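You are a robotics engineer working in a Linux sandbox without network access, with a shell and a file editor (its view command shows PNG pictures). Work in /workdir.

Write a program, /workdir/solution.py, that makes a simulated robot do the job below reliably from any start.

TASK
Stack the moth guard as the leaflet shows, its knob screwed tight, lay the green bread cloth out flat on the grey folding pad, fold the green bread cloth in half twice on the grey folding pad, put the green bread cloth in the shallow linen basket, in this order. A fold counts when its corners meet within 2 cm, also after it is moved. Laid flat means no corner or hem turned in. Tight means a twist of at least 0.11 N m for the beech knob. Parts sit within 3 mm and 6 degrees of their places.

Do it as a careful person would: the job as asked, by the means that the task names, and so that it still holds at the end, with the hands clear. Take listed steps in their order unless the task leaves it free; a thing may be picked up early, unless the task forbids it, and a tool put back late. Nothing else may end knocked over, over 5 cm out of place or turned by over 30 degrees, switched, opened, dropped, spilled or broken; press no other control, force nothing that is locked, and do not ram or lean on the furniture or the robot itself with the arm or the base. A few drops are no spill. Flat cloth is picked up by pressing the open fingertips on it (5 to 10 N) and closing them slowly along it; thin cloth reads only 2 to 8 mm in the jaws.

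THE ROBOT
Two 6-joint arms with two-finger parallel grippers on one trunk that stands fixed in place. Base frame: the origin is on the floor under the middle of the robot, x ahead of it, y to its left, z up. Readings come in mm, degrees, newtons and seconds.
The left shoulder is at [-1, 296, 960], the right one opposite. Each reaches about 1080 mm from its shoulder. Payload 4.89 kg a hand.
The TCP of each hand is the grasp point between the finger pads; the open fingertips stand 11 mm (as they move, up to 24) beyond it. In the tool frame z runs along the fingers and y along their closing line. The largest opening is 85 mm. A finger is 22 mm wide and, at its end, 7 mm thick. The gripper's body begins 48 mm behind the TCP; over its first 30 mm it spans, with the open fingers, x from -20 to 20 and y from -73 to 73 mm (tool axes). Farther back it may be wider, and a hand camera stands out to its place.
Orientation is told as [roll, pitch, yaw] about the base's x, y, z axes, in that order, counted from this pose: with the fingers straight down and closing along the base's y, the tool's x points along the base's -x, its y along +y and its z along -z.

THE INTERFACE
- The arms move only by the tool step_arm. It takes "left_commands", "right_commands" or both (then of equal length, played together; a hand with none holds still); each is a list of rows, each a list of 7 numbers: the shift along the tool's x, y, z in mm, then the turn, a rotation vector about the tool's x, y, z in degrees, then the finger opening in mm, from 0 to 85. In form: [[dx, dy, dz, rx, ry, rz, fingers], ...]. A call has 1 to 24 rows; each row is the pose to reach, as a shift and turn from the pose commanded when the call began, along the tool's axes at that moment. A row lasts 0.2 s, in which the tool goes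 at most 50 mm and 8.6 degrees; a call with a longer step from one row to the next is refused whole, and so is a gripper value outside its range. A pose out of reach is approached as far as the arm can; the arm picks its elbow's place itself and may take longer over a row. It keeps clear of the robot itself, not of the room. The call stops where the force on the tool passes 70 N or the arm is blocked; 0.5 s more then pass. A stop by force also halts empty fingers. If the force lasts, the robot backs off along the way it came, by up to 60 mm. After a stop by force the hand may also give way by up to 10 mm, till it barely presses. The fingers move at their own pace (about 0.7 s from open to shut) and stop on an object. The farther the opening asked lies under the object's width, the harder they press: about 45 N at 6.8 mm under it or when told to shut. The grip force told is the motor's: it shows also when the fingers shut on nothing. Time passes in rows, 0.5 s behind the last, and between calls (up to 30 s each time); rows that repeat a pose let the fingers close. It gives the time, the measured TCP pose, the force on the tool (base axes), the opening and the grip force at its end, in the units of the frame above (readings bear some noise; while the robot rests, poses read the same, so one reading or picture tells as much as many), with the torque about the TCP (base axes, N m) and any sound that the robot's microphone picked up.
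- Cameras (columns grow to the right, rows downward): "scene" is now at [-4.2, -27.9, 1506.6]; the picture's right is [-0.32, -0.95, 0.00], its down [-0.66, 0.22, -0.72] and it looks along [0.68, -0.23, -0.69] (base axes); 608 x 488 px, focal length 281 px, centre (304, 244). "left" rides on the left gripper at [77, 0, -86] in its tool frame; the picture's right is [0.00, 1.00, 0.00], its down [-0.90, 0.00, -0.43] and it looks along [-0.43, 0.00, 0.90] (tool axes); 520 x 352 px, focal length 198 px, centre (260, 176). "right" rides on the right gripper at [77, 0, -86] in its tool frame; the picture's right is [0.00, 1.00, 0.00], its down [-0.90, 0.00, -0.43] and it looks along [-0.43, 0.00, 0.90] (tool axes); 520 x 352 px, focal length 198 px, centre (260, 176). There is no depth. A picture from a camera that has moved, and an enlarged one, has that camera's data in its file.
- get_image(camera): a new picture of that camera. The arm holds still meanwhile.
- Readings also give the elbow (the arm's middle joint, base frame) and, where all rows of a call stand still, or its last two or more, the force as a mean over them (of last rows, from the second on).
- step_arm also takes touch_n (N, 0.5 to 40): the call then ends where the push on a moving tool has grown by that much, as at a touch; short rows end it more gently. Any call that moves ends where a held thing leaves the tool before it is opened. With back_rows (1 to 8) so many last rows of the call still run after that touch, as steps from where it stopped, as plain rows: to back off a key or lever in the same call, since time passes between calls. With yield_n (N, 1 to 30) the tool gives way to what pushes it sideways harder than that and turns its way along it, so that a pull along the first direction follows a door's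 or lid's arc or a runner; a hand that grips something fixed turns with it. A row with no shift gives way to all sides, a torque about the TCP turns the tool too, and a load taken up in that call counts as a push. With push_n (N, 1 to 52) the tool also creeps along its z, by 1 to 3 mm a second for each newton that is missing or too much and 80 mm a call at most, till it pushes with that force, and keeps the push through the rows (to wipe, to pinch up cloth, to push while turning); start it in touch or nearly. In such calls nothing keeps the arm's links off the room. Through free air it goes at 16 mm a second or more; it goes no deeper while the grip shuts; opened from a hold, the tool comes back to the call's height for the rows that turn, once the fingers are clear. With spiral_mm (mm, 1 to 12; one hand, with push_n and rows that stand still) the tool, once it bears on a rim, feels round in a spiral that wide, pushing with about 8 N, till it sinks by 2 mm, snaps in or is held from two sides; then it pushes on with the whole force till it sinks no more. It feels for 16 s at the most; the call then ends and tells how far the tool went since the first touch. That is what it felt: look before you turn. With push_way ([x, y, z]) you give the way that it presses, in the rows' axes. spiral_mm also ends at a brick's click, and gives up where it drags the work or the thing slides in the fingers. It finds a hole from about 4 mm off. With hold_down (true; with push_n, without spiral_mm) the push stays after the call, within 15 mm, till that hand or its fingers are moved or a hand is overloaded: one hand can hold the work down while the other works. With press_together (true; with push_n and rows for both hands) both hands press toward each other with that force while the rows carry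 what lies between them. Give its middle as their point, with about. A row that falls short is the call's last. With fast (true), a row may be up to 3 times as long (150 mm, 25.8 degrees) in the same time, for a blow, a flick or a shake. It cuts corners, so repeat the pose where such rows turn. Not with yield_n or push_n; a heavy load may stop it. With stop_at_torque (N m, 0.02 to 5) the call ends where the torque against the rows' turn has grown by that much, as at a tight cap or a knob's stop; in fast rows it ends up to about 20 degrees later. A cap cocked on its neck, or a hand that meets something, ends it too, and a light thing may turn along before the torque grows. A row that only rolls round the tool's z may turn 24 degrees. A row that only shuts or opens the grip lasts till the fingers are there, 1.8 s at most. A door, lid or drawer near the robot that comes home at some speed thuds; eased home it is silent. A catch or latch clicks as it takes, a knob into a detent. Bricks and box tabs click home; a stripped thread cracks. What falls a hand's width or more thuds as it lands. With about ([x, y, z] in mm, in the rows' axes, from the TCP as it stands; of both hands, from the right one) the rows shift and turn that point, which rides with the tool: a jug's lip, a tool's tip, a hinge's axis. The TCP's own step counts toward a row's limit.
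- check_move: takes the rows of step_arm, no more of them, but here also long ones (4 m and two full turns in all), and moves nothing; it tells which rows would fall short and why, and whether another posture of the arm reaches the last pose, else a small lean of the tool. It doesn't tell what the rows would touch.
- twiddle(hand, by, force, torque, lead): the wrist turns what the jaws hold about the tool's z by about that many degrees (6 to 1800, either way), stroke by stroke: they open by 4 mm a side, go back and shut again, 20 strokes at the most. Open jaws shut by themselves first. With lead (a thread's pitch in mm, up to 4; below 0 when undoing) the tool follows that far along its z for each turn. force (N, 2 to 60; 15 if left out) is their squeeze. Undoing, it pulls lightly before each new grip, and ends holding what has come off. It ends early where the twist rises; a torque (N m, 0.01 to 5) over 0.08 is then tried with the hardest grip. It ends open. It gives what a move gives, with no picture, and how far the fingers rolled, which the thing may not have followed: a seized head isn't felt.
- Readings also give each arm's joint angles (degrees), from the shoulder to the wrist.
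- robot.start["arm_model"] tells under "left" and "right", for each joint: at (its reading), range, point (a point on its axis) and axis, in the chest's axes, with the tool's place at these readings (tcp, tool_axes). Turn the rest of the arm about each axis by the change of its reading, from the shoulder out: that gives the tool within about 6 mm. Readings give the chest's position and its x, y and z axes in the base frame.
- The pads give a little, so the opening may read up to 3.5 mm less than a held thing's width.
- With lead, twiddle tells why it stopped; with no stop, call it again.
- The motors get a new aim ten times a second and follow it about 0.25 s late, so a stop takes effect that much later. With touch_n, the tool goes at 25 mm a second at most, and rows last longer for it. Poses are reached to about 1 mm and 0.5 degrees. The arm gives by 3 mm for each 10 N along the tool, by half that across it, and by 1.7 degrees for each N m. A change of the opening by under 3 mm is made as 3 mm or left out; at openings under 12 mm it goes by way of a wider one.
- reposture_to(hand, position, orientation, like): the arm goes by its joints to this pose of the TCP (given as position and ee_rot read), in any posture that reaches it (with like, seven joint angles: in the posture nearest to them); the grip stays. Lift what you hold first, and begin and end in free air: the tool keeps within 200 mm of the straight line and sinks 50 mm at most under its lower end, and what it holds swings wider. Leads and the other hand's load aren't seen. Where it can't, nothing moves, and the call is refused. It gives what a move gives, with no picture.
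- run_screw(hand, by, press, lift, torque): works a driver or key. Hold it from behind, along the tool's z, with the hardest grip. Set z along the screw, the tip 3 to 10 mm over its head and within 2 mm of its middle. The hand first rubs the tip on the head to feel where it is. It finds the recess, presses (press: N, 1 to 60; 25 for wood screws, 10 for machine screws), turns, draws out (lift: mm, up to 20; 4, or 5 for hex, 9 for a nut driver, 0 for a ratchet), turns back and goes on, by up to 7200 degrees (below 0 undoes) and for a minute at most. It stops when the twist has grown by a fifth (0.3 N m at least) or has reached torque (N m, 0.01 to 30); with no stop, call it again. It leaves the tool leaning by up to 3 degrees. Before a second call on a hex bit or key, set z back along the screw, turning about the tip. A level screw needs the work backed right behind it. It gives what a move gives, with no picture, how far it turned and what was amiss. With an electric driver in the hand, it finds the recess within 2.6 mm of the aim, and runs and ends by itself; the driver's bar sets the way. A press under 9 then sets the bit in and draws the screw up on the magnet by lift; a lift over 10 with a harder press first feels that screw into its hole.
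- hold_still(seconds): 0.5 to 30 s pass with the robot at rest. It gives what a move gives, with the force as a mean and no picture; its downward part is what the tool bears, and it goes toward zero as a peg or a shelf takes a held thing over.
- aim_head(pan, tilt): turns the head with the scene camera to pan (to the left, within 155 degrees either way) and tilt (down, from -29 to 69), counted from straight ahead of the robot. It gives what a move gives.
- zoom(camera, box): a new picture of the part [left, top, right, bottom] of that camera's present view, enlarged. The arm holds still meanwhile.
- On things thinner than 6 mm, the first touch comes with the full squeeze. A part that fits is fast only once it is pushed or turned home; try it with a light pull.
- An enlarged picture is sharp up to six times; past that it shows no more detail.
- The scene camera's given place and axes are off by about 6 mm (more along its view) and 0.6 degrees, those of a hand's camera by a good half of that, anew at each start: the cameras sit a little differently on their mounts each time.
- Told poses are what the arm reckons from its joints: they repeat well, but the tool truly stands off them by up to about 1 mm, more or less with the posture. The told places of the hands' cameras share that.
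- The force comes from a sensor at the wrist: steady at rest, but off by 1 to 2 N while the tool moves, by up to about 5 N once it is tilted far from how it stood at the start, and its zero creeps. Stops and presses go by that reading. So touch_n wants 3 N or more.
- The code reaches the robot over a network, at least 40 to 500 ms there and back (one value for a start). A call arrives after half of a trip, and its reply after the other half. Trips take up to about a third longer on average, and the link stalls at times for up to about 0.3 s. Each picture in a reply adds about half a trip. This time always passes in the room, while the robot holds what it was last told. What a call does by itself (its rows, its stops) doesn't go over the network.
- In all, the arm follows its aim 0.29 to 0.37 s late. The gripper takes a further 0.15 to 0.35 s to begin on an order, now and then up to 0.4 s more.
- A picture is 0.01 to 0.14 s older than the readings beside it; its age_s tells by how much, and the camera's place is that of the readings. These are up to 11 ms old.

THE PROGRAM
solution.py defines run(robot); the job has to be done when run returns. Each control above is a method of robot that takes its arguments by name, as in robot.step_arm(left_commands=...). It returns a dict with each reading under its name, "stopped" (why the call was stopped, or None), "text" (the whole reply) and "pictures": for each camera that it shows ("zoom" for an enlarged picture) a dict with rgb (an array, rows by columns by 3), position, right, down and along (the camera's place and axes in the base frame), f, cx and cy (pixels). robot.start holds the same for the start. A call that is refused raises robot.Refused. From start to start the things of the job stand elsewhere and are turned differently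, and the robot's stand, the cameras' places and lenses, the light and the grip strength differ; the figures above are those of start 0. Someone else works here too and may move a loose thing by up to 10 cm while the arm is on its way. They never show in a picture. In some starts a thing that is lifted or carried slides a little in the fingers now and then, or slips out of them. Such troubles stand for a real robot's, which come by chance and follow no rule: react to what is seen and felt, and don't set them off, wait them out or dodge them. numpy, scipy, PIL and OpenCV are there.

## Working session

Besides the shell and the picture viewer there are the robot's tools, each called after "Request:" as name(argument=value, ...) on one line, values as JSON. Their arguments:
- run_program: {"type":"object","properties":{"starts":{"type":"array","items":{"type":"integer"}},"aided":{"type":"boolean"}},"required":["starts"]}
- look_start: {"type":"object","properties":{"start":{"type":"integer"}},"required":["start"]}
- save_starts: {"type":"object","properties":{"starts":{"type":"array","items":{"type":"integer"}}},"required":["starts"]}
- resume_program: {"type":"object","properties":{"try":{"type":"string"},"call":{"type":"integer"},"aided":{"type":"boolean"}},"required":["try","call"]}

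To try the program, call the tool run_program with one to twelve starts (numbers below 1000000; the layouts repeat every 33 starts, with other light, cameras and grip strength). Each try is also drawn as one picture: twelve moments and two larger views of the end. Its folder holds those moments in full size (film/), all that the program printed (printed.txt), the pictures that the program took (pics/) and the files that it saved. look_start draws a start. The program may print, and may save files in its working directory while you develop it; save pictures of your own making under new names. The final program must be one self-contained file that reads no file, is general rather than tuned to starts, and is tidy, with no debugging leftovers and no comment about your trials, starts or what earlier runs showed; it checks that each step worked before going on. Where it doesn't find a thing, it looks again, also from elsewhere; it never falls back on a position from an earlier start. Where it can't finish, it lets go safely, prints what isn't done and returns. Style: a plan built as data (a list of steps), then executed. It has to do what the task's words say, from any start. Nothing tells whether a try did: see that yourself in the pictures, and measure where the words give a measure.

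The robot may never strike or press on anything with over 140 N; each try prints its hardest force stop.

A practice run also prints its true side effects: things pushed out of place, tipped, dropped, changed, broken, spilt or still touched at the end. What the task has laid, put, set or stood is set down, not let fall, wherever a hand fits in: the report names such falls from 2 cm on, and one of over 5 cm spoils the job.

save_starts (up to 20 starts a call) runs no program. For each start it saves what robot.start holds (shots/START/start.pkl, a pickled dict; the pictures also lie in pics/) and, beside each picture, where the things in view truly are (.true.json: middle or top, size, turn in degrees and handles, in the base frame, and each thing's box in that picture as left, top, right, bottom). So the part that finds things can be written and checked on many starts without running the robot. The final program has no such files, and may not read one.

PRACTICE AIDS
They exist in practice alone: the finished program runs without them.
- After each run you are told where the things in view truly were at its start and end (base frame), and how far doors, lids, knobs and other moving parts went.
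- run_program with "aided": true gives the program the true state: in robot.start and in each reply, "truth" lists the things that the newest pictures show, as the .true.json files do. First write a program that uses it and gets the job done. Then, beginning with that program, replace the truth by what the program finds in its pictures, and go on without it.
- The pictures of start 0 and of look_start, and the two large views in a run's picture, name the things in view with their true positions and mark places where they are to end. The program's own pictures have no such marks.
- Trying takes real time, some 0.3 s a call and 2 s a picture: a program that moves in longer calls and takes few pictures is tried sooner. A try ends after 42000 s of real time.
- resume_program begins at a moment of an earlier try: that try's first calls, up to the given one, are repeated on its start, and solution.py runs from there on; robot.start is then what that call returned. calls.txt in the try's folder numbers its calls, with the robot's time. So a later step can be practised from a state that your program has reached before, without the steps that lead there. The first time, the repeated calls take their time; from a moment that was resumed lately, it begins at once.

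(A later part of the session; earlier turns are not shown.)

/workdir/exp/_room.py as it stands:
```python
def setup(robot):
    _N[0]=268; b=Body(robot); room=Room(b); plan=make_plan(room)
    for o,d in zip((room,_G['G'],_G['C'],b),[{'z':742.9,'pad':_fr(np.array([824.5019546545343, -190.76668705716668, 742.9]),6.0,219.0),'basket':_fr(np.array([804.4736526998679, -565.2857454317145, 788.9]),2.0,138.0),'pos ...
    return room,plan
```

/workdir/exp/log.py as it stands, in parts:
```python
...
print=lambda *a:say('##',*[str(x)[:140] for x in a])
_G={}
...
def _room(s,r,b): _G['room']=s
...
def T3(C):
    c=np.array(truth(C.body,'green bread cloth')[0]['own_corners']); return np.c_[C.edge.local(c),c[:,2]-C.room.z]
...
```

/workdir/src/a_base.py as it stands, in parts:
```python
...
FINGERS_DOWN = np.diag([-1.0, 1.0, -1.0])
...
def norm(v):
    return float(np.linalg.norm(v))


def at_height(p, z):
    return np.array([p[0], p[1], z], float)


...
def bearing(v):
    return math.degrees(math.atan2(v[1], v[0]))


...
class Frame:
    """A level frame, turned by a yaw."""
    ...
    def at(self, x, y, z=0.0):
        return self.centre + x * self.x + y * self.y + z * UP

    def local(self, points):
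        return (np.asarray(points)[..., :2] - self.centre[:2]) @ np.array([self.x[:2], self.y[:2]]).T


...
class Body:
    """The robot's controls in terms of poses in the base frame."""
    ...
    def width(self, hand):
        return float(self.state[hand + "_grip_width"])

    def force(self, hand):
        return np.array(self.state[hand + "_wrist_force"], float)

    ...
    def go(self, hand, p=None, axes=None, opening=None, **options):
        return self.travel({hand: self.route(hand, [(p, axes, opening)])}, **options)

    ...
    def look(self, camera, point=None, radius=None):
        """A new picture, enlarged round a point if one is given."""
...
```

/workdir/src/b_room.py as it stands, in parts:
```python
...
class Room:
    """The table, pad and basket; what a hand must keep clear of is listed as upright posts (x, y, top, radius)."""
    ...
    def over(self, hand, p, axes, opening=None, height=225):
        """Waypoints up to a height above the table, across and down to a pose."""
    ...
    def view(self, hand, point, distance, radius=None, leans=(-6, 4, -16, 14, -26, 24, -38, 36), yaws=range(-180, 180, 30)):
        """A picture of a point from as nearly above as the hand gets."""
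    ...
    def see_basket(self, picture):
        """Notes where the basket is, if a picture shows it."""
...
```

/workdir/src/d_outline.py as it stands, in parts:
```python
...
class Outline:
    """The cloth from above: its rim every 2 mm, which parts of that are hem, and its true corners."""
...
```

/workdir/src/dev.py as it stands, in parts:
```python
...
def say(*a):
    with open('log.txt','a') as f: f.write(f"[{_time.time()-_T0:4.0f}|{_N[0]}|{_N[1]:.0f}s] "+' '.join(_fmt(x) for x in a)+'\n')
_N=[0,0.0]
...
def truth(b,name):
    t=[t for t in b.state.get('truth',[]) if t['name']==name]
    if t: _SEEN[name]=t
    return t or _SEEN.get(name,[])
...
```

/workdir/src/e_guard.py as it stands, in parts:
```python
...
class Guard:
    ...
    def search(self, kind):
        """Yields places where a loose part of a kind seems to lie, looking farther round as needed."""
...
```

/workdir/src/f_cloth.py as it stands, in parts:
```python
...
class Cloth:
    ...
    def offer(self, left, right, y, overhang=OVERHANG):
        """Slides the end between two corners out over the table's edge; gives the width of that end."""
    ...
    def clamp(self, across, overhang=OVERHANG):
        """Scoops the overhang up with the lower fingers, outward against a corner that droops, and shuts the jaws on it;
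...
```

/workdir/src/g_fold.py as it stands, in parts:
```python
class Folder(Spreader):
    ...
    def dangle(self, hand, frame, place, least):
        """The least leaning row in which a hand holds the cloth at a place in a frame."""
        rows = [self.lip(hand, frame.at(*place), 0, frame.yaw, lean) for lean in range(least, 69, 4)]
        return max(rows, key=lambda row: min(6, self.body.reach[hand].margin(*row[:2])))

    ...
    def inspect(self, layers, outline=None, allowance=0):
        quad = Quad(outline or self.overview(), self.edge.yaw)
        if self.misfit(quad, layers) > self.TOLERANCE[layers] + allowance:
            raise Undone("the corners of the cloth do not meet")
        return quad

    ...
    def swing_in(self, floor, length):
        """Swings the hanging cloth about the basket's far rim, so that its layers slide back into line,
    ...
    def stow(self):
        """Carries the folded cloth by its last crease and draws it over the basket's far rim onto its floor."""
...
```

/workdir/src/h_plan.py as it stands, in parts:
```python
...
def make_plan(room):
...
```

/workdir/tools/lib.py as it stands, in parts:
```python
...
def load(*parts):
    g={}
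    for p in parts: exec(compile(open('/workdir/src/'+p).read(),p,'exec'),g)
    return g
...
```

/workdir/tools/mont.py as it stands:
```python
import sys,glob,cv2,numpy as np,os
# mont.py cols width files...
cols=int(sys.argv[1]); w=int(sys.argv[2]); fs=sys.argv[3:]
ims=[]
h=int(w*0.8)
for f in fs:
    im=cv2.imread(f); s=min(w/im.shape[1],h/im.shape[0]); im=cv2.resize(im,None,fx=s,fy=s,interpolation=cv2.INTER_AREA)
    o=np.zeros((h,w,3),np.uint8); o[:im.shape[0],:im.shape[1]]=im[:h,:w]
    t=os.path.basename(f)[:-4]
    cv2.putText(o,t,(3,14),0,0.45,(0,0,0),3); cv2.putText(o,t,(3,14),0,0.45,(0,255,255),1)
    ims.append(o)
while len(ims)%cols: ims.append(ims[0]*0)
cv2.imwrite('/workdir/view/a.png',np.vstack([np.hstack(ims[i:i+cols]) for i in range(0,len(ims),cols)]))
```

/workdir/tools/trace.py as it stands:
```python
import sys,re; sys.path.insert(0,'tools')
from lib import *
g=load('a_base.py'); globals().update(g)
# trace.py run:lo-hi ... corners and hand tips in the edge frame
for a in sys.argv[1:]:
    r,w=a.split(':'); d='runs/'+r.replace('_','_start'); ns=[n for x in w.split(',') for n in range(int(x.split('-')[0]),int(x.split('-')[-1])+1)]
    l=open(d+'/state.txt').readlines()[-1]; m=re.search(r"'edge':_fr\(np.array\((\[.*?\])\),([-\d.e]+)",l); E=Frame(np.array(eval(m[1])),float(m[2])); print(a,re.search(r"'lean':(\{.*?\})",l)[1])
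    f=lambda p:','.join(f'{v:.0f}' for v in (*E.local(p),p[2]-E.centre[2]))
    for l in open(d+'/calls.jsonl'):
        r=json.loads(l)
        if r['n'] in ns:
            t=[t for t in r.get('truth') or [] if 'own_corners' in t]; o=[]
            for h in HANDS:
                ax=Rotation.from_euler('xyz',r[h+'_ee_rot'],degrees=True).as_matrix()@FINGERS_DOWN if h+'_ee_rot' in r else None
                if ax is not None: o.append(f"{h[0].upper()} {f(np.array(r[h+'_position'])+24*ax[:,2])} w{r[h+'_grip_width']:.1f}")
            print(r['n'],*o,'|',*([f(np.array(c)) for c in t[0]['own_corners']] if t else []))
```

```bash
cd /workdir && cat > tools/stow.py <<'E'
import sys,re,glob; sys.path.insert(0,'tools')
from lib import *
g=load('a_base.py'); globals().update(g)
# stow.py NNN... corners (sorted bottom to top) relative to the hand: along, across, z-above-table during the stow
for run in sys.argv[1:]:
  for d in sorted(glob.glob(f'runs/{run}_start*')):
    try: l=open(d+'/state.txt').readlines()[-1]; m=re.search(r"'edge':_fr\(np.array\((\[.*?\])\),([-\d.e]+)",l); E=Frame(np.array(eval(m[1])),float(m[2]))
    except Exception: continue
    R=[json.loads(l) for l in open(d+'/calls.jsonl')]; R=[r for r in R if 'right_ee_rot' in r and any('own_corners' in t for t in r.get('truth') or [])]
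    def st(r):
        ax=Rotation.from_euler('xyz',r['right_ee_rot'],degrees=True).as_matrix()@FINGERS_DOWN
        return np.array(r['right_position'])+24*ax[:,2],ax,np.array([t for t in r['truth'] if 'own_corners' in t][0]['own_corners'])
    for i in range(2,len(R)-11):
        p,ax,c=st(R[i]); q=st(R[i-2])[0]
        if E.local(p)[1]<-280 and R[i]['right_grip_width']<13 and abs(E.local(q)[0])<6 and q[2]-E.centre[2]<12:
            o=np.argsort(st(R[i-2])[2][:,2]); out=[]
            for k in (-2,0,2,4,6,8):
                p,ax,c=st(R[i+k]); F=Frame(p,bearing(-ax[:,0])-90); L=F.local(c[o])
                out.append('/'.join(f'{v:.0f}' for v in L[:,1])+(' x'+'/'.join(f'{v:.0f}' for v in L[:,0]) if k==0 else '')+(f' z{c[:,2].min()-E.centre[2]:.0f}' if k==2 else ''))
            sp=max(norm(a-b) for a in c for b in c)
            print(d[5:8],d[-3:],R[i-2]['n'],f"w{R[i]['right_grip_width']:.1f}",' | '.join(out),f'=> {sp:.0f}')
E
python3 tools/stow.py 040 041 042; python3 - <<'E'
import json
for l in open('/workdir/runs/042_start744/calls.jsonl'):
    r=json.loads(l)
    if r['n']==473:
        for t in r['truth']:
            if 'cloth' in t['name'] or 'basket' in t['name']: print(t)
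E
```

```text
040 660 422 w9.6 88/90/82/85 | 21/23/36/45 x-33/-24/-16/-38 | 35/36/42/52 z1 | 29/47/68/68 | 46/70/93/80 | 44/72/98/85 => 55
040 662 461 w5.4 93/84/86/82 | 70/69/70/68 x-38/-19/-8/-6 | 73/71/72/70 z12 | 91/83/84/81 | 94/88/89/86 | 90/82/83/81 => 13
040 664 464 w4.8 87/87/82/89 | 38/35/52/52 x-28/-21/-3/-9 | 35/42/53/55 z0 | 68/71/74/88 | 86/87/86/94 | 83/81/80/89 => 11
040 665 732 w3.6 81/77/82/94 | 46/53/70/66 x-13/-4/5/-30 | 45/51/69/65 z4 | 74/77/85/92 | 82/84/89/90 | 75/79/83/86 => 22
040 671 497 w5.3 91/89/82/88 | 71/69/66/69 x-20/-18/-14/-12 | 69/68/64/67 z3 | 89/84/82/83 | 94/90/87/86 | 89/85/83/82 => 9
040 672 414 w4.8 90/90/84/88 | 71/68/72/75 x-27/-26/-10/4 | 70/67/73/76 z6 | 87/86/84/85 | 92/91/89/88 | 86/84/81/82 => 10
040 677 690 w4.8 77/84/93/85 | 32/39/41/66 x-17/-10/-32/-5 | 34/42/42/67 z12 | 77/82/86/88 | 82/85/88/89 | 78/80/84/85 => 14
040 677 968 w5.6 89/89/79/84 | 44/47/46/61 x-33/-27/-10/-7 | 48/49/46/57 z3 | 73/82/74/84 | 74/80/71/80 | 84/85/79/87 => 13
040 684 479 w9.9 92/77/85/87 | 32/43/47/67 x-32/-6/-16/-13 | 27/42/43/62 z1 | 59/62/71/87 | 62/61/71/82 | 66/64/78/89 => 37
040 684 820 w4.6 90/80/86/84 | 63/49/50/72 x-30/-15/-17/8 | 59/43/45/70 z1 | 91/74/79/80 | 93/84/88/86 | 89/80/84/82 => 17
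040 691 438 w3.7 88/89/82/84 | 69/64/58/68 x-28/-20/-11/5 | 31/33/34/49 z1 | 90/88/83/84 | 92/91/86/86 | 90/87/81/82 => 12
041 693 623 w3.8 95/80/88/89 | 33/60/67/69 x-38/-0/0/-1 | 42/60/66/70 z11 | 87/78/87/92 | 71/75/85/92 | 73/79/85/90 => 51
041 697 498 w4.8 90/90/83/86 | 32/47/42/61 x-32/-21/-11/-9 | 25/48/40/60 z0 | 84/91/83/91 | 91/92/86/91 | 87/88/84/87 => 9
041 700 561 w3.9 94/86/88/85 | 44/43/44/56 x-38/-24/-21/-18 | 47/46/48/61 z3 | 93/88/87/90 | 93/90/90/92 | 91/86/86/88 => 14
041 702 544 w3.6 88/76/86/82 | 54/49/60/73 x-33/-26/-18/-0 | 50/47/58/69 z6 | 85/82/87/86 | 88/86/92/93 | 87/83/88/89 => 16
041 705 409 w4.7 88/87/82/84 | 71/70/71/71 x-23/-21/-4/-4 | 73/72/72/71 z4 | 85/84/79/81 | 93/91/88/87 | 89/87/83/83 => 10
041 706 436 w4.8 86/80/87/79 | 76/53/53/53 x0/-19/-28/-18 | 68/49/51/48 z2 | 90/79/79/81 | 94/85/87/85 | 88/80/83/80 => 9
041 713 495 w3.6 87/83/82/86 | 59/65/59/69 x-30/-5/-7/7 | 59/63/57/67 z10 | 86/82/77/84 | 68/82/81/84 | 72/84/82/85 => 65
041 713 685 w5.1 91/88/82/85 | 55/52/59/71 x-23/-17/2/-2 | 53/52/58/72 z5 | 82/83/79/91 | 84/85/81/89 | 82/82/77/87 => 14
041 717 441 w5.3 86/81/92/86 | 70/73/74/71 x-12/-11/13/8 | 68/70/76/72 z11 | 80/79/83/80 | 83/84/85/82 | 79/79/81/78 => 10
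041 718 436 w4.4 90/90/83/82 | 72/74/73/64 x-17/-16/-5/1 | 72/74/73/63 z7 | 87/89/86/75 | 93/94/90/79 | 87/87/83/73 => 18
042 727 419 w8.8 90/90/85/90 | 28/41/40/54 x-40/-18/-7/-22 | 38/41/39/51 z2 | 39/50/67/86 | 42/46/69/88 | 55/56/88/97 => 48
042 729 419 w4.8 89/89/90/86 | 67/64/71/64 x-30/-18/-1/-14 | 74/68/74/69 z3 | 90/84/82/82 | 89/83/83/84 | 92/88/85/87 => 9
042 732 417 w4.4 88/89/87/86 | 70/64/71/72 x-29/-25/-11/-3 | 59/55/67/68 z4 | 89/85/83/82 | 90/85/84/83 | 91/86/85/84 => 10
042 734 490 w4.9 92/85/83/84 | 70/63/66/71 x-28/-25/-14/-2 | 73/65/67/72 z4 | 93/87/84/85 | 92/87/85/85 | 93/88/86/86 => 13
042 736 520 w6.8 90/91/85/88 | 30/45/42/62 x-44/-19/-11/-24 | 20/39/35/53 z1 | 35/79/77/91 | 40/85/81/95 | 56/90/89/97 => 42
042 740 529 w4.0 92/84/86/86 | 58/50/52/67 x-39/-21/-19/3 | 60/51/52/68 z0 | 95/84/88/89 | 100/91/94/95 | 97/88/91/91 => 14
042 741 341 w4.5 87/77/86/90 | 34/46/51/90 x-39/-28/-26/12 | 40/52/56/90 z11 | 76/80/86/96 | 82/82/90/95 | 80/79/86/92 => 16
042 742 403 w4.8 90/88/85/90 | 41/58/47/66 x-35/-18/-5/-12 | 45/60/50/70 z5 | 85/85/77/92 | 86/87/81/93 | 86/85/81/91 => 13
042 744 459 w4.1 92/85/90/90 | 28/46/47/53 x-26/-11/-9/-11 | 33/46/52/58 z0 | 41/62/86/88 | 33/48/85/88 | 49/50/88/90 => 40
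042 745 492 w4.0 85/87/83/87 | 33/45/48/59 x-24/-17/-8/-2 | 41/48/47/61 z3 | 73/81/76/84 | 77/83/78/85 | 82/82/78/84 => 11
042 747 499 w4.4 88/87/77/91 | 41/51/47/73 x-31/-21/-13/-6 | 41/52/49/72 z2 | 83/85/77/91 | 88/88/80/92 | 86/86/79/91 => 15
{'name': 'green bread cloth', 'centre': [690.0, -776.0, 756.0], 'corners': [[621.0, -674.0, 751.0], [579.0, -846.0, 761.0], [755.0, -885.0, 751.0], [790.0, -705.0, 753.0]], 'top_z': 771.0, 'own_corners': [[785.0, -743.0, 751.0], [780.0, -743.0, 751.0], [790.0, -705.0, 753.0], [791.0, -706.0, 751.0]], 'lies_open': 0.26}
{'name': 'basket', 'top': [708.0, -775.0, 751.0], 'size': [258.0, 258.0], 'yaw': -100.0}
{'name': 'shallow linen basket', 'centre': [708.0, -775.0, 768.0], 'size': [267.0, 267.0, 45.0], 'yaw': -100.0, 'tilt': 0, 'foot_top_z': [746.0, 790.0]}
```

```bash
cd /workdir && ls runs/042_start744/ | tail -12; rm -f view/a.png; python3 tools/mont.py 3 520 runs/042_start736/p523_r.png runs/042_start744/p462_r.png runs/042_start727/p421_r.png runs/042_start736/p534_rz.png runs/042_start744/p473_rz.png runs/042_start727/p433_rz.png
```

```text
p452_rz.json
p452_rz.png
p454_r.json
p454_r.png
p462_r.json
p462_r.png
p473_rz.json
p473_rz.png
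pics
printed.txt
solution.py
state.txt[ WARN:0@0.019] global loadsave.cpp:275 findDecoder imread_('runs/042_start727/p421_r.png'): can't open/read file: check file path/integrity
Traceback (most recent call last):
  File "/workdir/tools/mont.py", line 7, in <module>
    im=cv2.imread(f); s=min(w/im.shape[1],h/im.shape[0]); im=cv2.resize(im,None,fx=s,fy=s,interpolation=cv2.INTER_AREA)
                              ^^^^^^^^
AttributeError: 'NoneType' object has no attribute 'shape'
```

```bash
cd /workdir && ls runs/042_start727/p4[23]*.png; rm -f view/a.png; python3 tools/mont.py 3 520 runs/042_start736/p523_r.png runs/042_start744/p462_r.png runs/042_start727/p422_r.png runs/042_start736/p534_rz.png runs/042_start744/p473_rz.png runs/042_start727/p433_rz.png
```

```text
runs/042_start727/p422_r.png
runs/042_start727/p433_rz.png
runs/042_start727/p436_rz.png
runs/042_start727/p438_rz.png
```

View /workdir/view/a.png

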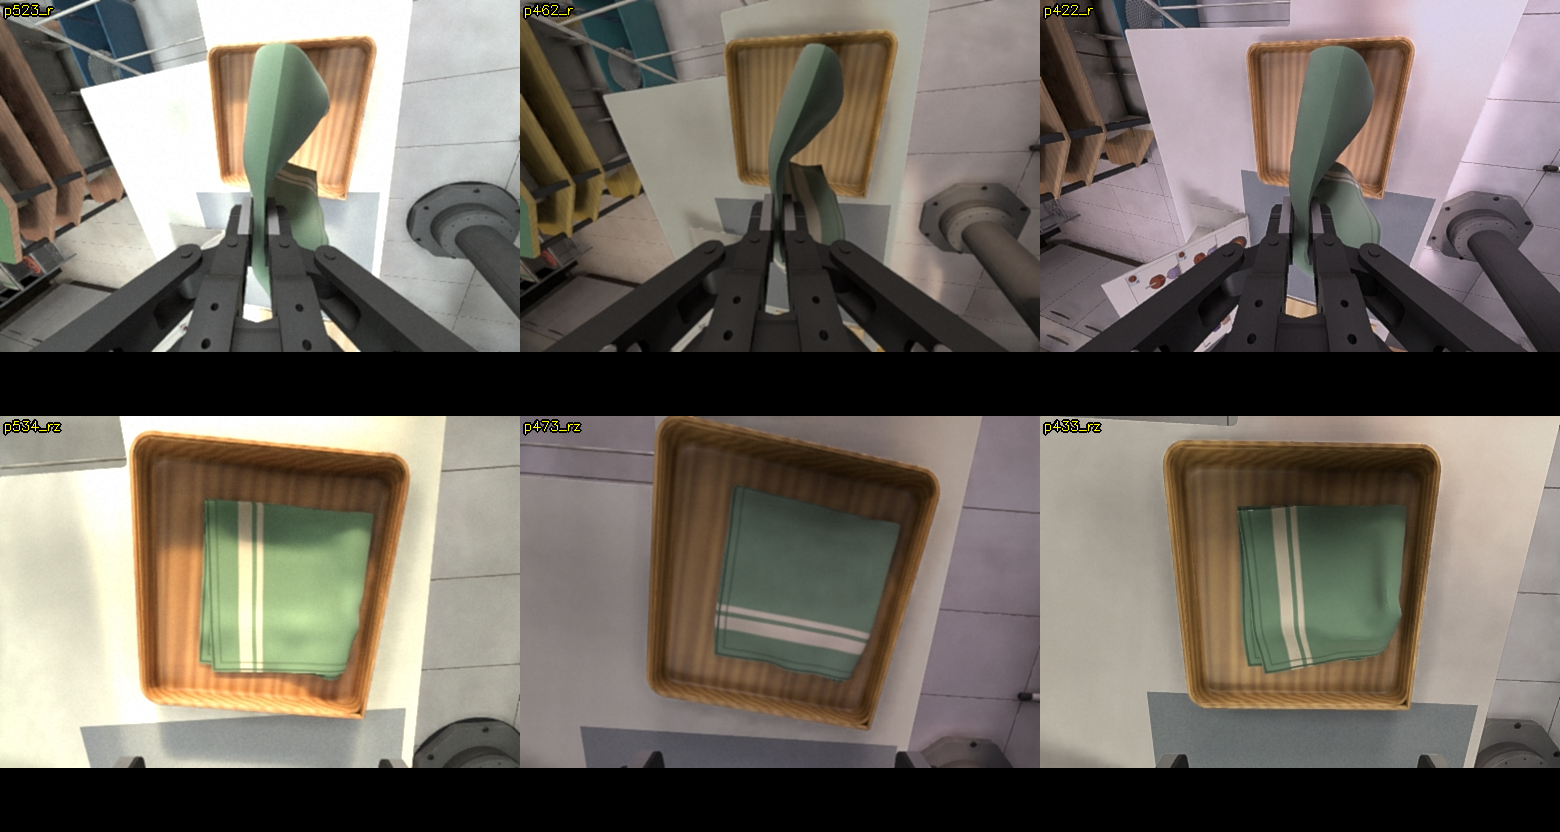

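```bash
cd /workdir; cat tools/res.sh tools/dev.sh exp/log.py exp/all.py; nproc; ls -t exp | head
```

```text
#!/bin/bash
# res.sh rundir call exp/X.py : dev build with the state of an earlier try; setup(robot) gives room, plan
cd /workdir; python3 - $1 $2 <<'P' > exp/_room.py
import sys
s=[l.split(' ',1)[1] for l in open(f'runs/{sys.argv[1]}/state.txt') if int(l.split(' ',1)[0])<=int(sys.argv[2])][-1]
print(f'''def setup(robot):
    _N[0]={sys.argv[2]}; b=Body(robot); room=Room(b); plan=make_plan(room)
    for o,d in zip((room,_G['G'],_G['C'],b),{s.strip()}): vars(o).update(d)
    return room,plan''')
P
tools/dev.sh exp/_room.py "${@:3}"
#!/bin/bash
cd /workdir; tools/mk.sh src/a_base.py src/c_see.py src/d_outline.py src/b_room.py src/e_guard.py src/f_cloth.py src/g_fold.py src/h_plan.py src/dev.py exp/log.py "$@"; date
# ---- dev logging round the real program
import os as _os, traceback as _tb
_START=int(_os.getcwd().split('start')[-1]) if 'start' in _os.getcwd() else -1
print=lambda *a:say('##',*[str(x)[:140] for x in a])
_G={}
def _wrapm(cls,name,after):
    f=getattr(cls,name)
    def g(self,*a,**k):
        r=f(self,*a,**k)
        try: after(self,r,*a)
        except Miss: raise
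        except Exception as e: say('logerr',name,repr(e)[:60]) if 'truth' in _G['room'].body.state else None
        return r
    setattr(cls,name,g)
def _near(b,name,p):
    t=truth(b,name)
    return min(t,key=lambda t:norm((np.array(t.get('centre',t.get('top')))-p)[:2])) if t else None
def _cl(self,r,kind,c,*a):
    t=_near(self.body,kind.name,c); e=None if r[0] is None else (r[0]-t['centre'])[:2]
    if e is None or norm(e)>2.5 or t['tilt']>2 or r[1] is not None: say('look',kind.name[-4:],e,'tilt',t['tilt'],r[1])
def _rod(self,r,*a):
    t=truth(self.body,'moth guard foot')[0]; say('.rod',(self.rod-t['centre'])[:2],'tip',self.tip-t['foot_top_z'][1],'tilt',t['tilt'])
def _scan(self,r,*a): say('.scan',a,self.rod[:2],' '.join(f"{p.kind.name[-4]}{p.score:.2f}" for p in self.loose))
_wrapm(Guard,'close_look',_cl); _wrapm(Guard,'sight_rod',_rod); _wrapm(Guard,'scan',_scan)
_wrapm(Guard,'grasp',lambda s,r,k,*a:say('.grasp',r[2]-s.room.z,s.body.width('left')-2*k.radius*s.scale))
_wrapm(Guard,'shift',lambda s,r,k,b,*a:say('shift',k.name[-4:],*a))
_wrapm(Guard,'stack',lambda s,r,k:say('.top',len(s.stacked),s.top-s.base,s.scale))
def _knob(s,r):
    b=s.body; zoom_at(b,'scene',b.scene,at_height(s.rod,s.top-70),150); say('GUARD done')
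    k,f=truth(b,'beech knob')[0],truth(b,'moth guard foot')[0]; say('.knob',k['foot_top_z'][0]-f['foot_top_z'][1],np.array(k['centre'])-f['centre'])
_wrapm(Guard,'screw_knob',_knob)
def _room(s,r,b): _G['room']=s
_wrapm(Room,'__init__',_room)
def _sv(s,r): say('.offset',*s.body.camera_offset.values()); say('.grey folding pad',s.pad.centre); say('.PAD',s.pad.yaw); say('.basket',s.basket.centre)
_wrapm(Room,'survey',_sv); _wrapm(Room,'sweep',lambda s,r,*a:say('.SWEEP'))
_wrapm(Room,'see_basket',lambda s,r,*a:say('.see_basket',r,s.basket.centre,s.basket.yaw,s.basket.half,s.basket.score))
_wrapm(Cloth,'feel_edge',lambda s,r:(_G.update(C=s),say('.edge',s.room.pad.local(s.edge.centre),s.edge.yaw-s.room.pad.yaw,s.room.pad.half,list(s.lean.values()))))
def T3(C):
    c=np.array(truth(C.body,'green bread cloth')[0]['own_corners']); return np.c_[C.edge.local(c),c[:,2]-C.room.z]
def snap(s,tag,z=250):
    t=truth(s.body,'green bread cloth')
    if not t: return say(tag)
    t=t[0]; c=np.array(t['own_corners'])
    say(tag,*[f"{h[0]}{np.argmin(np.linalg.norm(c-s.tip(h),axis=1))}/{np.linalg.norm(c-s.tip(h),axis=1).min():.0f}" for h in HANDS if s.body.opening[h]==0])
_wrapm(Spreader,'take_lowest',lambda s,r,*a:snap(s,f'took {s.span():.0f}',350))
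_wrapm(Spreader,'stretch',lambda s,r,*a:snap(s,f'str {s.span():.0f}',250))
def _lo(s,r,*a):
    c=np.array(truth(s.body,'green bread cloth')[0]['own_corners']); say('.tip',(r-c[np.argmin(c[:,2])]).round())
_wrapm(Spreader,'sight_lowest',_lo)
def _q(q): return (q.sides.round(),'sk%.0f bl%.0f rg%.0f'%(q.skew,q.blunt.max(),q.ragged))
def _fl(s,r,o):
    q=Quad(o,s.edge.yaw); t=truth(s.body,'green bread cloth')
    say('FLAT' if r<s.BLUNT else 'open',t[0]['lies_open'] if t else '',*((q.blunt.round(),*(_q(q)+(min(q.hems),) if r>99 else ()),'z',T3(s)[[np.argmin(np.linalg.norm(T3(s)[:,:2]-s.edge.local(c),axis=1)) for c in q.corners],2].round() if t else '') if o.area>90000 else ()))
_wrapm(Spreader,'bluntness',_fl); _wrapm(Spreader,'smooth',lambda s,r,*a:say('smooth'))
_tt=turned_thing
def turned_thing(*a):
    r=_tt(*a); say('knobfit',r[0],r[2][2]); return r
_sc=sheet_length
def sheet_length(*a):
    r=_sc(*a); say('cover %.0f'%(r or 0)); return r
def _mf(s,r,q,n):
    say('FOLD',n,'est %.0f'%r,*_q(q))
    c=T3(s); d=np.linalg.norm(c[:,None]-c,axis=-1)[np.triu_indices(4,1)]
    say('   true',np.sort(d)[:2].round() if n==2 else round(d.max()),(c-c.mean(0)*(n==4))[:,:2].round())
_wrapm(Folder,'misfit',_mf)
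_wrapm(Cloth,'swivel',lambda s,r,m,a,*_:say('swivel',round(a)))
_wrapm(Spreader,'take_hem',lambda s,r,o:say('hem',r))
_wrapm(Cloth,'clamp',lambda s,r,a,*_:say('.clamp',[s.body.width(h) for h in a]))
_nc=near_corner
def near_corner(p,guess,yaw,side):
    r=_nc(p,guess,yaw,side); C=_G['C']
    if truth(C.body,'green bread cloth'):
        d=T3(C)[:,:2]-C.edge.local(r); say('.corner',side,(C.edge.local(r)-C.edge.local(guess)).round(),d[(np.linalg.norm(d,axis=1)<40)&(T3(C)[:,2]<30)].round())
    return r
_run=run
def run(robot):
    try: _run(robot)
    except Exception: say('CRASH',_tb.format_exc()[-700:])
def _ser(v):
    if isinstance(v,np.ndarray): return f"np.array({v.tolist()})"
    if isinstance(v,Kind): return {FOOT:'FOOT',RING:'RING',CAPSULE:'CAPSULE',KNOB:'KNOB'}[v]
    if isinstance(v,Part): return "Part(%s)"%','.join(map(_ser,v))
    if isinstance(v,Frame): return f"_fr({_ser(v.centre)},{float(v.yaw)},{getattr(v,'half',0)})"
    if isinstance(v,dict): return "{%s}"%','.join(f"{k!r}:{_ser(x)}" for k,x in v.items() if k not in('room','body'))
    if isinstance(v,(list,tuple)): return "[%s]"%','.join(map(_ser,v))
    return repr(v.item() if isinstance(v,np.generic) else v)
def _fr(c,y,h):
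    f=Frame(c,y); f.half=h; f.score=1; return f
_wrapm(Guard,'__init__',lambda s,r,*a:_G.update(G=s)); _wrapm(Cloth,'__init__',lambda s,r,*a:_G.update(C=s))
_c1=Body.call
def _dump(self,name,**k):
    if 'C' in _G:
        s=_ser([vars(_G['room']),vars(_G['G']),vars(_G['C']),dict(camera_offset=self.camera_offset,opening=self.opening)])
        if s!=_G.get('last'): _G['last']=s; open('state.txt','a').write(f"{_N[0]} {s}\n")
    return _c1(self,name,**k)
Body.call=_dump
_LIMIT=6000
_c2=Body.call
def _timed(self,name,**k):
    if _time.time()-_T0>_LIMIT: raise RuntimeError('time')
    return _c2(self,name,**k)
Body.call=_timed
def _run(robot):
    room=Room(Body(robot)); plan=make_plan(room)
    for part in ([s._replace(tries=3) for s in plan[:11]],plan[11:]):
        try: say('LEFT',[s.goal[:12] for s in execute(part)][:1])
        except RuntimeError: say('TIME'); return
        except Exception: say('CRASH',_tb.format_exc()[-500:].replace('\n',' ')[-330:]); plan[3].let_go()
2
log.py
cloth.py
mix.py
all.py
_room.py
s2.py
s1.py
old_c_see.py
old_e_guard.py
old_g_fold.py
```

```bash
cd /workdir && python3 tools/trace.py 042_727:404-413 | cut -c1-120; cat > exp/st.py <<'E'
FLIP=True; YOFF=0
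def _run(robot):
    room,plan=setup(robot); C=_G['C']; body=room.body; edge=C.edge; self=C
    quad=self.inspect(4)
    self.offer(*quad.corners[:2], 0, self.SPINE)
    o=np.argsort(T3(C)[:,2])
    tr=body.travel
    def travel(*a,**k):
        r=tr(*a,**k); p,ax=body.aim['right']; c=np.array(truth(body,'green bread cloth')[0]['own_corners'])[o]
        L=Frame(p+24*ax[:,2],bearing(-ax[:,0])-90).local(c); say('y',L[:,1].round(),'x',L[:,0].round(),'z',(c[:,2]-room.z).round(),body.width('right')); return r
    self.clamp({"right": YOFF}, self.SPINE)
    body.travel=travel
    length = quad.sides[1] - self.SPINE + self.GAP
    way = [(edge, (10, YOFF, 60), 38), (edge, (65, YOFF, length), 15), (edge, (85, 0, length + 90), 15),
           (room.basket, (-30, 0, length + 90), 15)]
    body.travel({"right": [self.dangle("right", *stop) for stop in way]}, pace=24)
    room.see_basket(body.look("right"))
    floor = Frame(at_height(room.basket.centre, room.z + 5), room.basket.yaw)
    if FLIP:
        lip=C.lip; C.lip=lambda hand,*a: lip('left',*a)
        body.go('right',*self.dangle("right",room.basket,(30,0,length+90),15))
        body.look('right')
    self.swing_in(floor, length)
    p, axes = body.aim["right"]
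    body.travel({"right": [(p - t * (70 * axes[:, 2] + 10 * floor.x), None, 18) for t in (0, 0, 0, 1)]}, pace=12)
    body.travel=tr
    picture = room.view("right", floor.centre, 400, 190)
    self.inspect(4, Outline(picture, floor.at(0, 0, 4)))
E
tools/res.sh 042_start744 448 exp/st.py
```

```text
042_727:404-413 {'left':48,'right':42}
404 L -144,799,309 w85.2 R 139,72,11 w85.2 | 46,-19,2 54,-18,6 48,-14,5 46,-19,3
405 L -145,799,309 w85.2 R 139,72,-9 w85.2 | 46,-19,2 54,-18,6 48,-14,5 46,-19,3
406 L -145,799,309 w85.2 R 158,25,-10 w85.6 | 266,-45,2 264,-36,6 261,-44,5 265,-44,3
407 L -145,799,309 w85.2 R 131,1,-10 w85.2 | 216,99,2 207,98,6 214,94,5 215,99,3
408 L -145,799,309 w85.2 R 130,-0,29 w85.2 | 216,99,2 207,98,6 214,94,5 215,99,3
409 L -144,799,309 w85.2 R 201,-1,328 w85.2 | 216,99,2 207,98,6 214,94,5 215,99,3
410 | 216,99,2 207,98,6 214,94,5 215,99,3
411 L -144,799,309 w85.2 R 238,-1,356 w85.2 | 216,99,2 207,98,6 214,94,5 215,99,3
412 | 216,99,2 207,98,6 214,94,5 215,99,3
413 L -144,799,309 w85.2 R 97,0,10 w85.2 | 216,99,2 207,98,6 214,94,5 215,99,3
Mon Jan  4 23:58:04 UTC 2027
```

```bash
cd /workdir && cat > tools/res.sh <<'E'
#!/bin/bash
# res.sh exp/X.py rundir:call ... : dev build with the states of earlier tries; setup(robot) gives room, plan
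cd /workdir; python3 - "${@:2}" <<'P' > exp/_room.py
import sys
print('def setup(robot):\n    b=Body(robot); room=Room(b); plan=make_plan(room)')
for a in sys.argv[1:]:
    d,n=a.split(':'); s=[l.split(' ',1)[1] for l in open(f'runs/{d}/state.txt') if int(l.split(' ',1)[0])<=int(n)][-1]
    print(f"    if _START=={d.split('start')[1]}: _N[0]={n}; S={s.strip()}")
print("    for o,d in zip((room,_G['G'],_G['C'],b),S): vars(o).update(d)\n    return room,plan")
P
tools/dev.sh exp/_room.py $1
E
tools/res.sh exp/st.py 042_start744:448 042_start736:509 042_start727:408; ls runs | grep -E "^03[5-9]" | head -8; sed -n 447,450p runs/042_start744/calls.txt | cut -c1-100
```

```text
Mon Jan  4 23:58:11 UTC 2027
035_start1035
036_start1035
037_start1035
038_start1035
039_start1035
447 993.7 s step_arm
448 994.7 s step_arm
449 999.5 s step_arm
450 999.6 s zoom
```

Request:
resume_program(try="042_start744", call=448, aided=true)

```text
start 744: the program ran to its end; ended at 1055 s after 30 calls; force stops 0; side effects: none; picture: runs/043_start744/film.png
truly, at the start (base frame, mm): moth guard foot middle [754.0, -88.0, 826.0], turned -94.0 degrees; cedar ring middle [611.0, 102.0, 758.0], turned 114.0 degrees; lavender capsule middle [723.0, -2.0, 765.0], turned 99.0 degrees; cedar ring middle [607.0, -38.0, 759.0], turned 158.0 degrees; lavender capsule middle [897.0, -3.0, 765.0], turned -41.0 degrees; cedar ring middle [806.0, -14.0, 761.0], turned -26.0 degrees; lavender capsule middle [790.0, 64.0, 765.0], turned 83.0 degrees; cedar ring middle [594.0, -117.0, 758.0], turned -95.0 degrees; beech knob middle [878.0, -123.0, 766.0], turned 127.0 degrees; green bread cloth middle [791.0, -355.0, 772.0], its own corners [[891.0, -352.0, 754.0], [807.0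, -436.0, 746.0], [703.0, -349.0, 758.0], [829.0, -300.0, 776.0]], 19% lying open; grey folding pad top [779.0, -370.0, 746.0], turned -94.0 degrees; basket top [708.0, -775.0, 751.0], turned -100.0 degrees; shallow linen basket middle [708.0, -775.0, 768.0], turned -100.0 degrees
truly, at the end (base frame, mm): moth guard foot middle [752.0, -86.0, 826.0], turned -93.0 degrees; cedar ring middle [752.0, -85.0, 881.0], turned 57.0 degrees; lavender capsule middle [752.0, -86.0, 794.0], turned 96.0 degrees; cedar ring middle [752.0, -86.0, 846.0], turned 175.0 degrees; lavender capsule middle [752.0, -85.0, 863.0], turned -30.0 degrees; cedar ring middle [752.0, -86.0, 776.0], turned -43.0 degrees; lavender capsule middle [752.0, -85.0, 829.0], turned 65.0 degrees; cedar ring middle [751.0, -86.0, 811.0], turned -122.0 degrees; beech knob middle [752.0, -86.0, 899.0], turned -160.0 degrees; green bread cloth middle [684.0, -778.0, 755.0], its own corners [[759.0, -880.0, 753.0], [754.0, -872.0, 768.0], [749.0, -877.0, 751.0], [756.0, -876.0, 752.0]], 26% lying open; grey folding pad top [779.0, -370.0, 746.0], turned -94.0 degrees; basket top [708.0, -775.0, 751.0], turned -100.0 degrees; shallow linen basket middle [708.0, -775.0, 768.0], turned -100.0 degrees; yellow hand towel middle [1055.0, -948.0, 1178.0], its own corners [[919.0, -943.0, 1052.0], [1182.0, -970.0, 1055.0], [1180.0, -946.0, 1058.0], [925.0, -934.0, 1060.0]], 6% lying open
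```

Request:
resume_program(try="042_start727", call=408, aided=true)

```text
start 727: the program ran to its end; ended at 962 s after 30 calls; force stops 0; side effects: none; picture: runs/044_start727/film.png
truly, at the start (base frame, mm): moth guard foot middle [755.0, -52.0, 826.0], turned -96.0 degrees; cedar ring middle [656.0, 106.0, 759.0], turned -96.0 degrees; lavender capsule middle [810.0, 90.0, 763.0], turned -96.0 degrees; cedar ring middle [648.0, 25.0, 759.0], turned -96.0 degrees; lavender capsule middle [830.0, 20.0, 763.0], turned -113.0 degrees; cedar ring middle [731.0, 70.0, 759.0], turned -100.0 degrees; lavender capsule middle [899.0, -4.0, 763.0], turned -137.0 degrees; cedar ring middle [602.0, -71.0, 758.0], turned -119.0 degrees; beech knob middle [830.0, -76.0, 765.0], turned -18.0 degrees; green bread cloth middle [743.0, -308.0, 766.0], its own corners [[853.0, -276.0, 748.0], [780.0, -382.0, 745.0], [641.0, -352.0, 754.0], [775.0, -201.0, 751.0]], 26% lying open; basket top [799.0, -687.0, 749.0], turned -90.0 degrees; shallow linen basket middle [799.0, -687.0, 767.0], turned -90.0 degrees
truly, at the end (base frame, mm): moth guard foot middle [755.0, -52.0, 826.0], turned -96.0 degrees; cedar ring middle [755.0, -52.0, 882.0], turned -117.0 degrees; lavender capsule middle [755.0, -53.0, 793.0], turned -81.0 degrees; cedar ring middle [756.0, -52.0, 846.0], turned -102.0 degrees; lavender capsule middle [755.0, -53.0, 829.0], turned -119.0 degrees; cedar ring middle [755.0, -53.0, 775.0], turned -135.0 degrees; lavender capsule middle [755.0, -52.0, 864.0], turned -131.0 degrees; cedar ring middle [755.0, -53.0, 811.0], turned -112.0 degrees; beech knob middle [755.0, -52.0, 901.0], turned 47.0 degrees; green bread cloth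 middle [778.0, -693.0, 756.0], its own corners [[871.0, -779.0, 752.0], [817.0, -705.0, 750.0], [869.0, -783.0, 750.0], [871.0, -777.0, 751.0]], 26% lying open; grey folding pad top [789.0, -334.0, 744.0], turned -92.0 degrees; basket top [799.0, -687.0, 749.0], turned -90.0 degrees; shallow linen basket middle [799.0, -687.0, 767.0], turned -90.0 degrees; yellow hand towel middle [1082.0, -903.0, 1176.0], its own corners [[947.0, -901.0, 1051.0], [1211.0, -921.0, 1053.0], [1208.0, -896.0, 1056.0], [952.0, -893.0, 1058.0]], 6% lying open
```

```bash
cd /workdir; for r in 043_start744 044_start727; do grep -v "] \." runs/$r/log.txt | cut -c1-150; done; rm -f view/a.png; python3 tools/mont.py 2 620 runs/043_start744/p46[3-5]_r.png runs/043_start744/p47*_rz.png runs/044_start727/p42[3-5]_r.png runs/044_start727/p43*_rz.png
```

```text
[2357|452|1002s] FOLD 4 est 12 [186,185,183,187] sk4 bl7 rg5
[2357|452|1002s]    true 11 [[5,-3],[-4,2],[-0,-0],[-0,1]]
[2424|461|1026s] y [26,44,46,51] x [-26,-11,-9,-12] z [135,127,131,140] 4.10
[2452|463|1033s] y [58,69,68,66] x [-34,-13,-9,-0] z [142,133,136,139] 4.10
[2466|465|1036s] y [58,67,65,63] x [-30,-8,-5,5] z [80,71,74,77] 4.10
[2474|466|1037s] y [61,72,70,68] x [-32,-10,-6,4] z [15,7,9,12] 4.10
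[2483|467|1039s] y [81,86,85,88] x [-53,-41,-38,-34] z [26,15,17,24] 4.10
[2492|468|1040s] y [83,88,86,89] x [-104,-99,-96,-86] z [40,25,26,28] 4.10
[2502|469|1042s] y [84,90,87,90] x [-127,-126,-123,-113] z [51,35,34,33] 4.10
[2512|470|1043s] y [88,95,92,95] x [-94,-107,-108,-107] z [39,37,31,17] 4.10
[2532|471|1046s] y [82,89,85,89] x [-128,-135,-131,-123] z [22,7,6,5] 4.10
[2541|472|1048s] y [81,87,83,87] x [-145,-151,-147,-140] z [22,7,6,5] 4.40
[2556|473|1051s] y [81,88,85,87] x [-174,-181,-177,-170] z [22,7,6,5] 18.40
[2559|475|1054s] FOLD 4 est 10 [183,185,181,185] sk0 bl7 rg4
[2559|475|1054s]    true 18 [[5,-3],[-1,4],[-5,-1],[1,0]]
[2088|412|907s] FOLD 4 est 6 [185,183,182,184] sk1 bl6 rg3
[2088|412|907s]    true 10 [[3,2],[-6,0],[1,-3],[2,2]]
[2147|421|932s] y [30,40,40,52] x [-32,-15,-7,-23] z [126,126,128,147] 9.20
[2172|423|939s] y [54,73,68,33] x [-55,-13,-10,48] z [139,131,128,157] 4.40
[2183|425|942s] y [56,74,68,27] x [-59,-12,-8,46] z [80,71,67,94] 4.40
[2190|426|943s] y [56,71,67,26] x [-54,-16,-10,50] z [12,4,2,32] 4.40
[2197|427|945s] y [55,80,85,38] x [-70,-31,-29,38] z [17,7,7,27] 4.40
[2203|428|946s] y [90,88,93,29] x [-85,-82,-80,3] z [19,12,12,7] 4.40
[2211|429|948s] y [93,92,96,27] x [-109,-106,-104,-33] z [13,14,14,7] 4.40
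[2218|430|949s] y [93,92,97,29] x [-136,-134,-132,-53] z [26,26,26,7] 4.40
[2230|431|953s] y [93,91,96,20] x [-140,-140,-137,-81] z [9,8,7,7] 4.40
[2236|432|954s] y [92,90,96,18] x [-149,-150,-147,-96] z [9,8,7,7] 4.40
[2257|433|959s] y [92,90,96,18] x [-181,-181,-179,-127] z [9,8,7,7] 18.40
[2260|435|961s] FOLD 4 est 29 [175,193,184,180] sk7 bl6 rg10
[2260|435|961s]    true 94 [[15,-17],[-42,55],[13,-22],[15,-15]]
[2260|435|961s] CRASH Traceback (most recent call last):
  File "solution.py", line 2101, in run
    try: _run(robot)
         ~~~~^^^^^^^
  File "solution.py", line 2155, in _run
    self.inspect(4, Outline(picture, floor.at(0, 0, 4)))
    ~~~~~~~~~~~~^^^^^^^^^^^^^^^^^^^^^^^^^^^^^^^^^^^^^^^^
  File "solution.py", line 1848, in inspect
    raise Undone("the corners of the cloth do not meet")
<run_path>.Undone: the corners of the cloth do not meet
```

View /workdir/view/a.png

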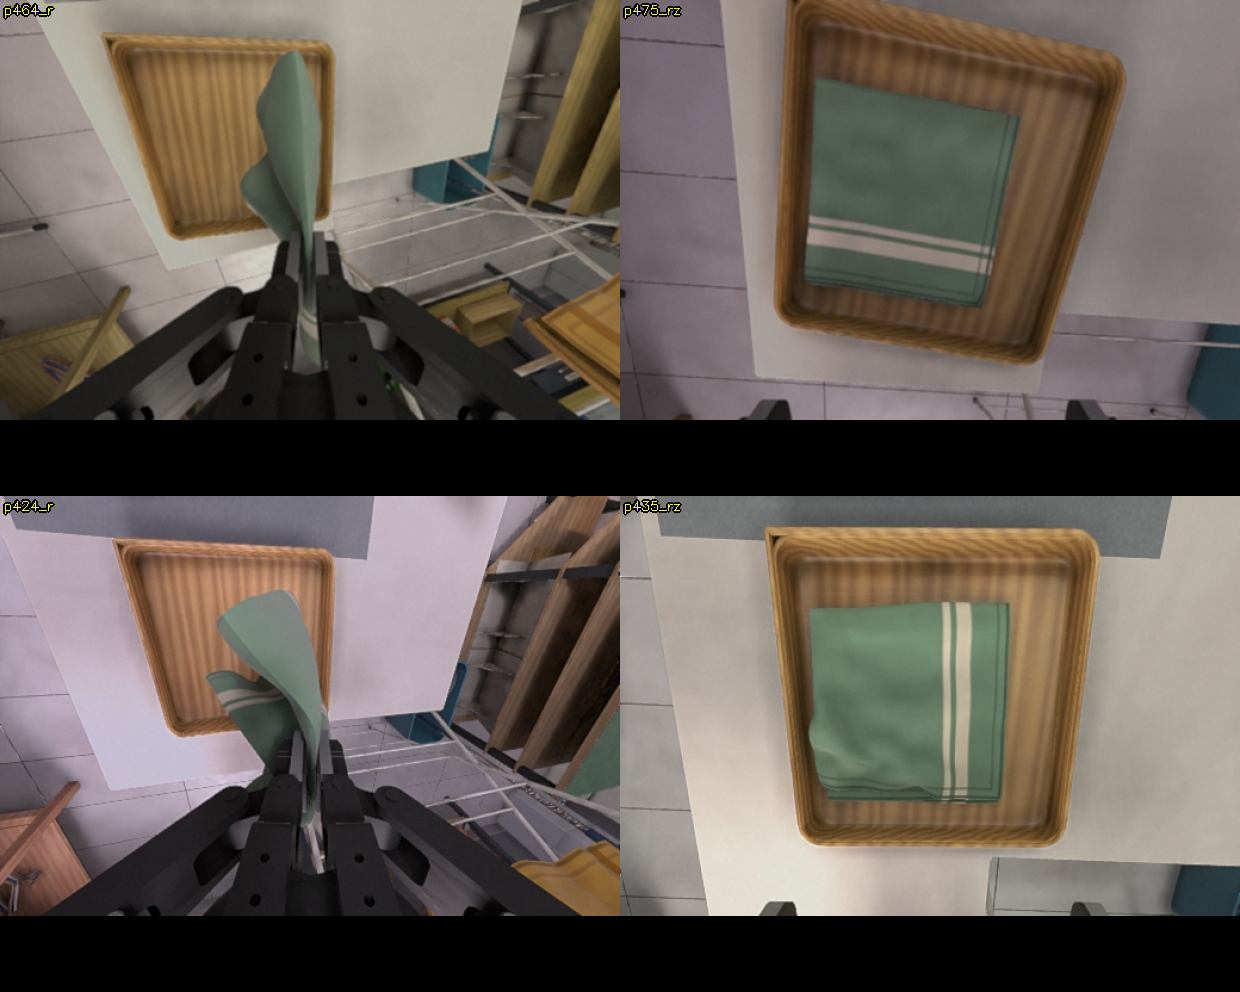

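```bash
cd /workdir; cat > exp/st2.py <<'E'
def _run(robot):
    room,plan=setup(robot); C=_G['C']; body=room.body; edge=C.edge; self=C
    quad=self.inspect(4)
    self.offer(*quad.corners[:2], 0, self.SPINE)
    overhang=26; gap=3.5
    def rows(way): return [self.lip('right', edge.at(-x, -y, z), opening) for x, y, z, opening in way]
    under = [(overhang + 16, -9, 25, 70), (overhang + 16, -9, -22, 70), (overhang, -9, -30, 70), (gap, -9, -30, 70)]
    body.travel({'right': room.over('right', *rows(under)[0], height=110) + rows(under[1:])})
    rise = [(gap, -8, -23, 62), (gap + 2, -3, -18, 56), (gap + 4, 3, -14, 50), (gap + 4, 5, -8, 42), (gap + 1, 3, -2, 34),
            (gap, 0, 2, 26), (2, 0, 3, 17), (1, 0, 3, 8)] + 3 * [(1, 0, 3, 0)]
    def pic(): body.look('right',edge.at(-10,0,5),42); say(body.width('right'),T3(C).round(),body.force('right'))
    pic()
    for a,b in ((0,5),(5,7),(7,11)):
        body.travel({'right':rows(rise[a:b])}); pic()
    body.travel({"right": [self.dangle("right", edge,(10,0,60),38)]}, pace=24)
    body.look('right',edge.at(10,0,60),60); say(body.width('right'))
    body.look('scene',edge.at(60,0,30),130)
E
tools/res.sh exp/st2.py 042_start744:448 042_start727:408
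```

```text
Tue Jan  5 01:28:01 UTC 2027
```

Request:
resume_program(try="042_start727", call=408, aided=true)

```text
start 727: the program ran to its end; ended at 929 s after 23 calls; force stops 0; side effects: lc cloth is still touched; picture: runs/045_start727/film.png
truly, at the start (base frame, mm): moth guard foot middle [755.0, -52.0, 826.0], turned -96.0 degrees; cedar ring middle [656.0, 106.0, 759.0], turned -96.0 degrees; lavender capsule middle [810.0, 90.0, 763.0], turned -96.0 degrees; cedar ring middle [648.0, 25.0, 759.0], turned -96.0 degrees; lavender capsule middle [830.0, 20.0, 763.0], turned -113.0 degrees; cedar ring middle [731.0, 70.0, 759.0], turned -100.0 degrees; lavender capsule middle [899.0, -4.0, 763.0], turned -137.0 degrees; cedar ring middle [602.0, -71.0, 758.0], turned -119.0 degrees; beech knob middle [830.0, -76.0, 765.0], turned -18.0 degrees; green bread cloth middle [743.0, -308.0, 766.0], its own corners [[853.0, -276.0, 748.0], [780.0, -382.0, 745.0], [641.0, -352.0, 754.0], [775.0, -201.0, 751.0]], 26% lying open; basket top [799.0, -687.0, 749.0], turned -90.0 degrees; shallow linen basket middle [799.0, -687.0, 767.0], turned -90.0 degrees
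truly, at the end (base frame, mm): moth guard foot middle [755.0, -52.0, 826.0], turned -96.0 degrees; cedar ring middle [755.0, -52.0, 882.0], turned -117.0 degrees; lavender capsule middle [755.0, -53.0, 793.0], turned -81.0 degrees; cedar ring middle [756.0, -52.0, 846.0], turned -102.0 degrees; lavender capsule middle [755.0, -53.0, 829.0], turned -119.0 degrees; cedar ring middle [755.0, -53.0, 775.0], turned -135.0 degrees; lavender capsule middle [755.0, -52.0, 864.0], turned -131.0 degrees; cedar ring middle [755.0, -53.0, 811.0], turned -112.0 degrees; beech knob middle [755.0, -52.0, 901.0], turned 47.0 degrees; green bread cloth middle [609.0, -324.0, 766.0], its own corners [[695.0, -238.0, 745.0], [679.0, -237.0, 749.0], [693.0, -243.0, 748.0], [694.0, -238.0, 746.0]], 22% lying open; grey folding pad top [789.0, -334.0, 744.0], turned -92.0 degrees; basket top [799.0, -687.0, 749.0], turned -90.0 degrees; moth guard board middle [762.0, 14.0, 748.0], turned -96.0 degrees; shallow linen basket middle [799.0, -687.0, 767.0], turned -90.0 degrees
```

```bash
cd /workdir; r=$(ls -d runs/045*); grep -v "] \." $r/log.txt | cut -c1-150; rm -f view/a.png; python3 tools/mont.py 3 520 $(ls $r/p4*.png | tail -6)
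```

```text
[   9|412|907s] FOLD 4 est 6 [185,183,183,184] sk2 bl6 rg3
[   9|412|907s]    true 10 [[3,2],[-6,0],[1,-3],[2,2]]
[  29|419|921s] 70.00 [[156,90,2],[147,89,6],[154,85,5],[155,90,3]] [-1.1,2.2,-1]
[  36|421|923s] 34.00 [[156,90,2],[147,89,6],[154,85,5],[155,90,3]] [-1.3,2,-1]
[  40|423|924s] 16.80 [[157,90,2],[148,89,6],[154,85,5],[156,90,3]] [-1.1,2.1,-0.8]
[  54|425|927s] 10.80 [[154,89,2],[139,90,6],[151,85,5],[153,89,3]] [-0.7,1.6,2]
[  61|427|929s] 10.40
```

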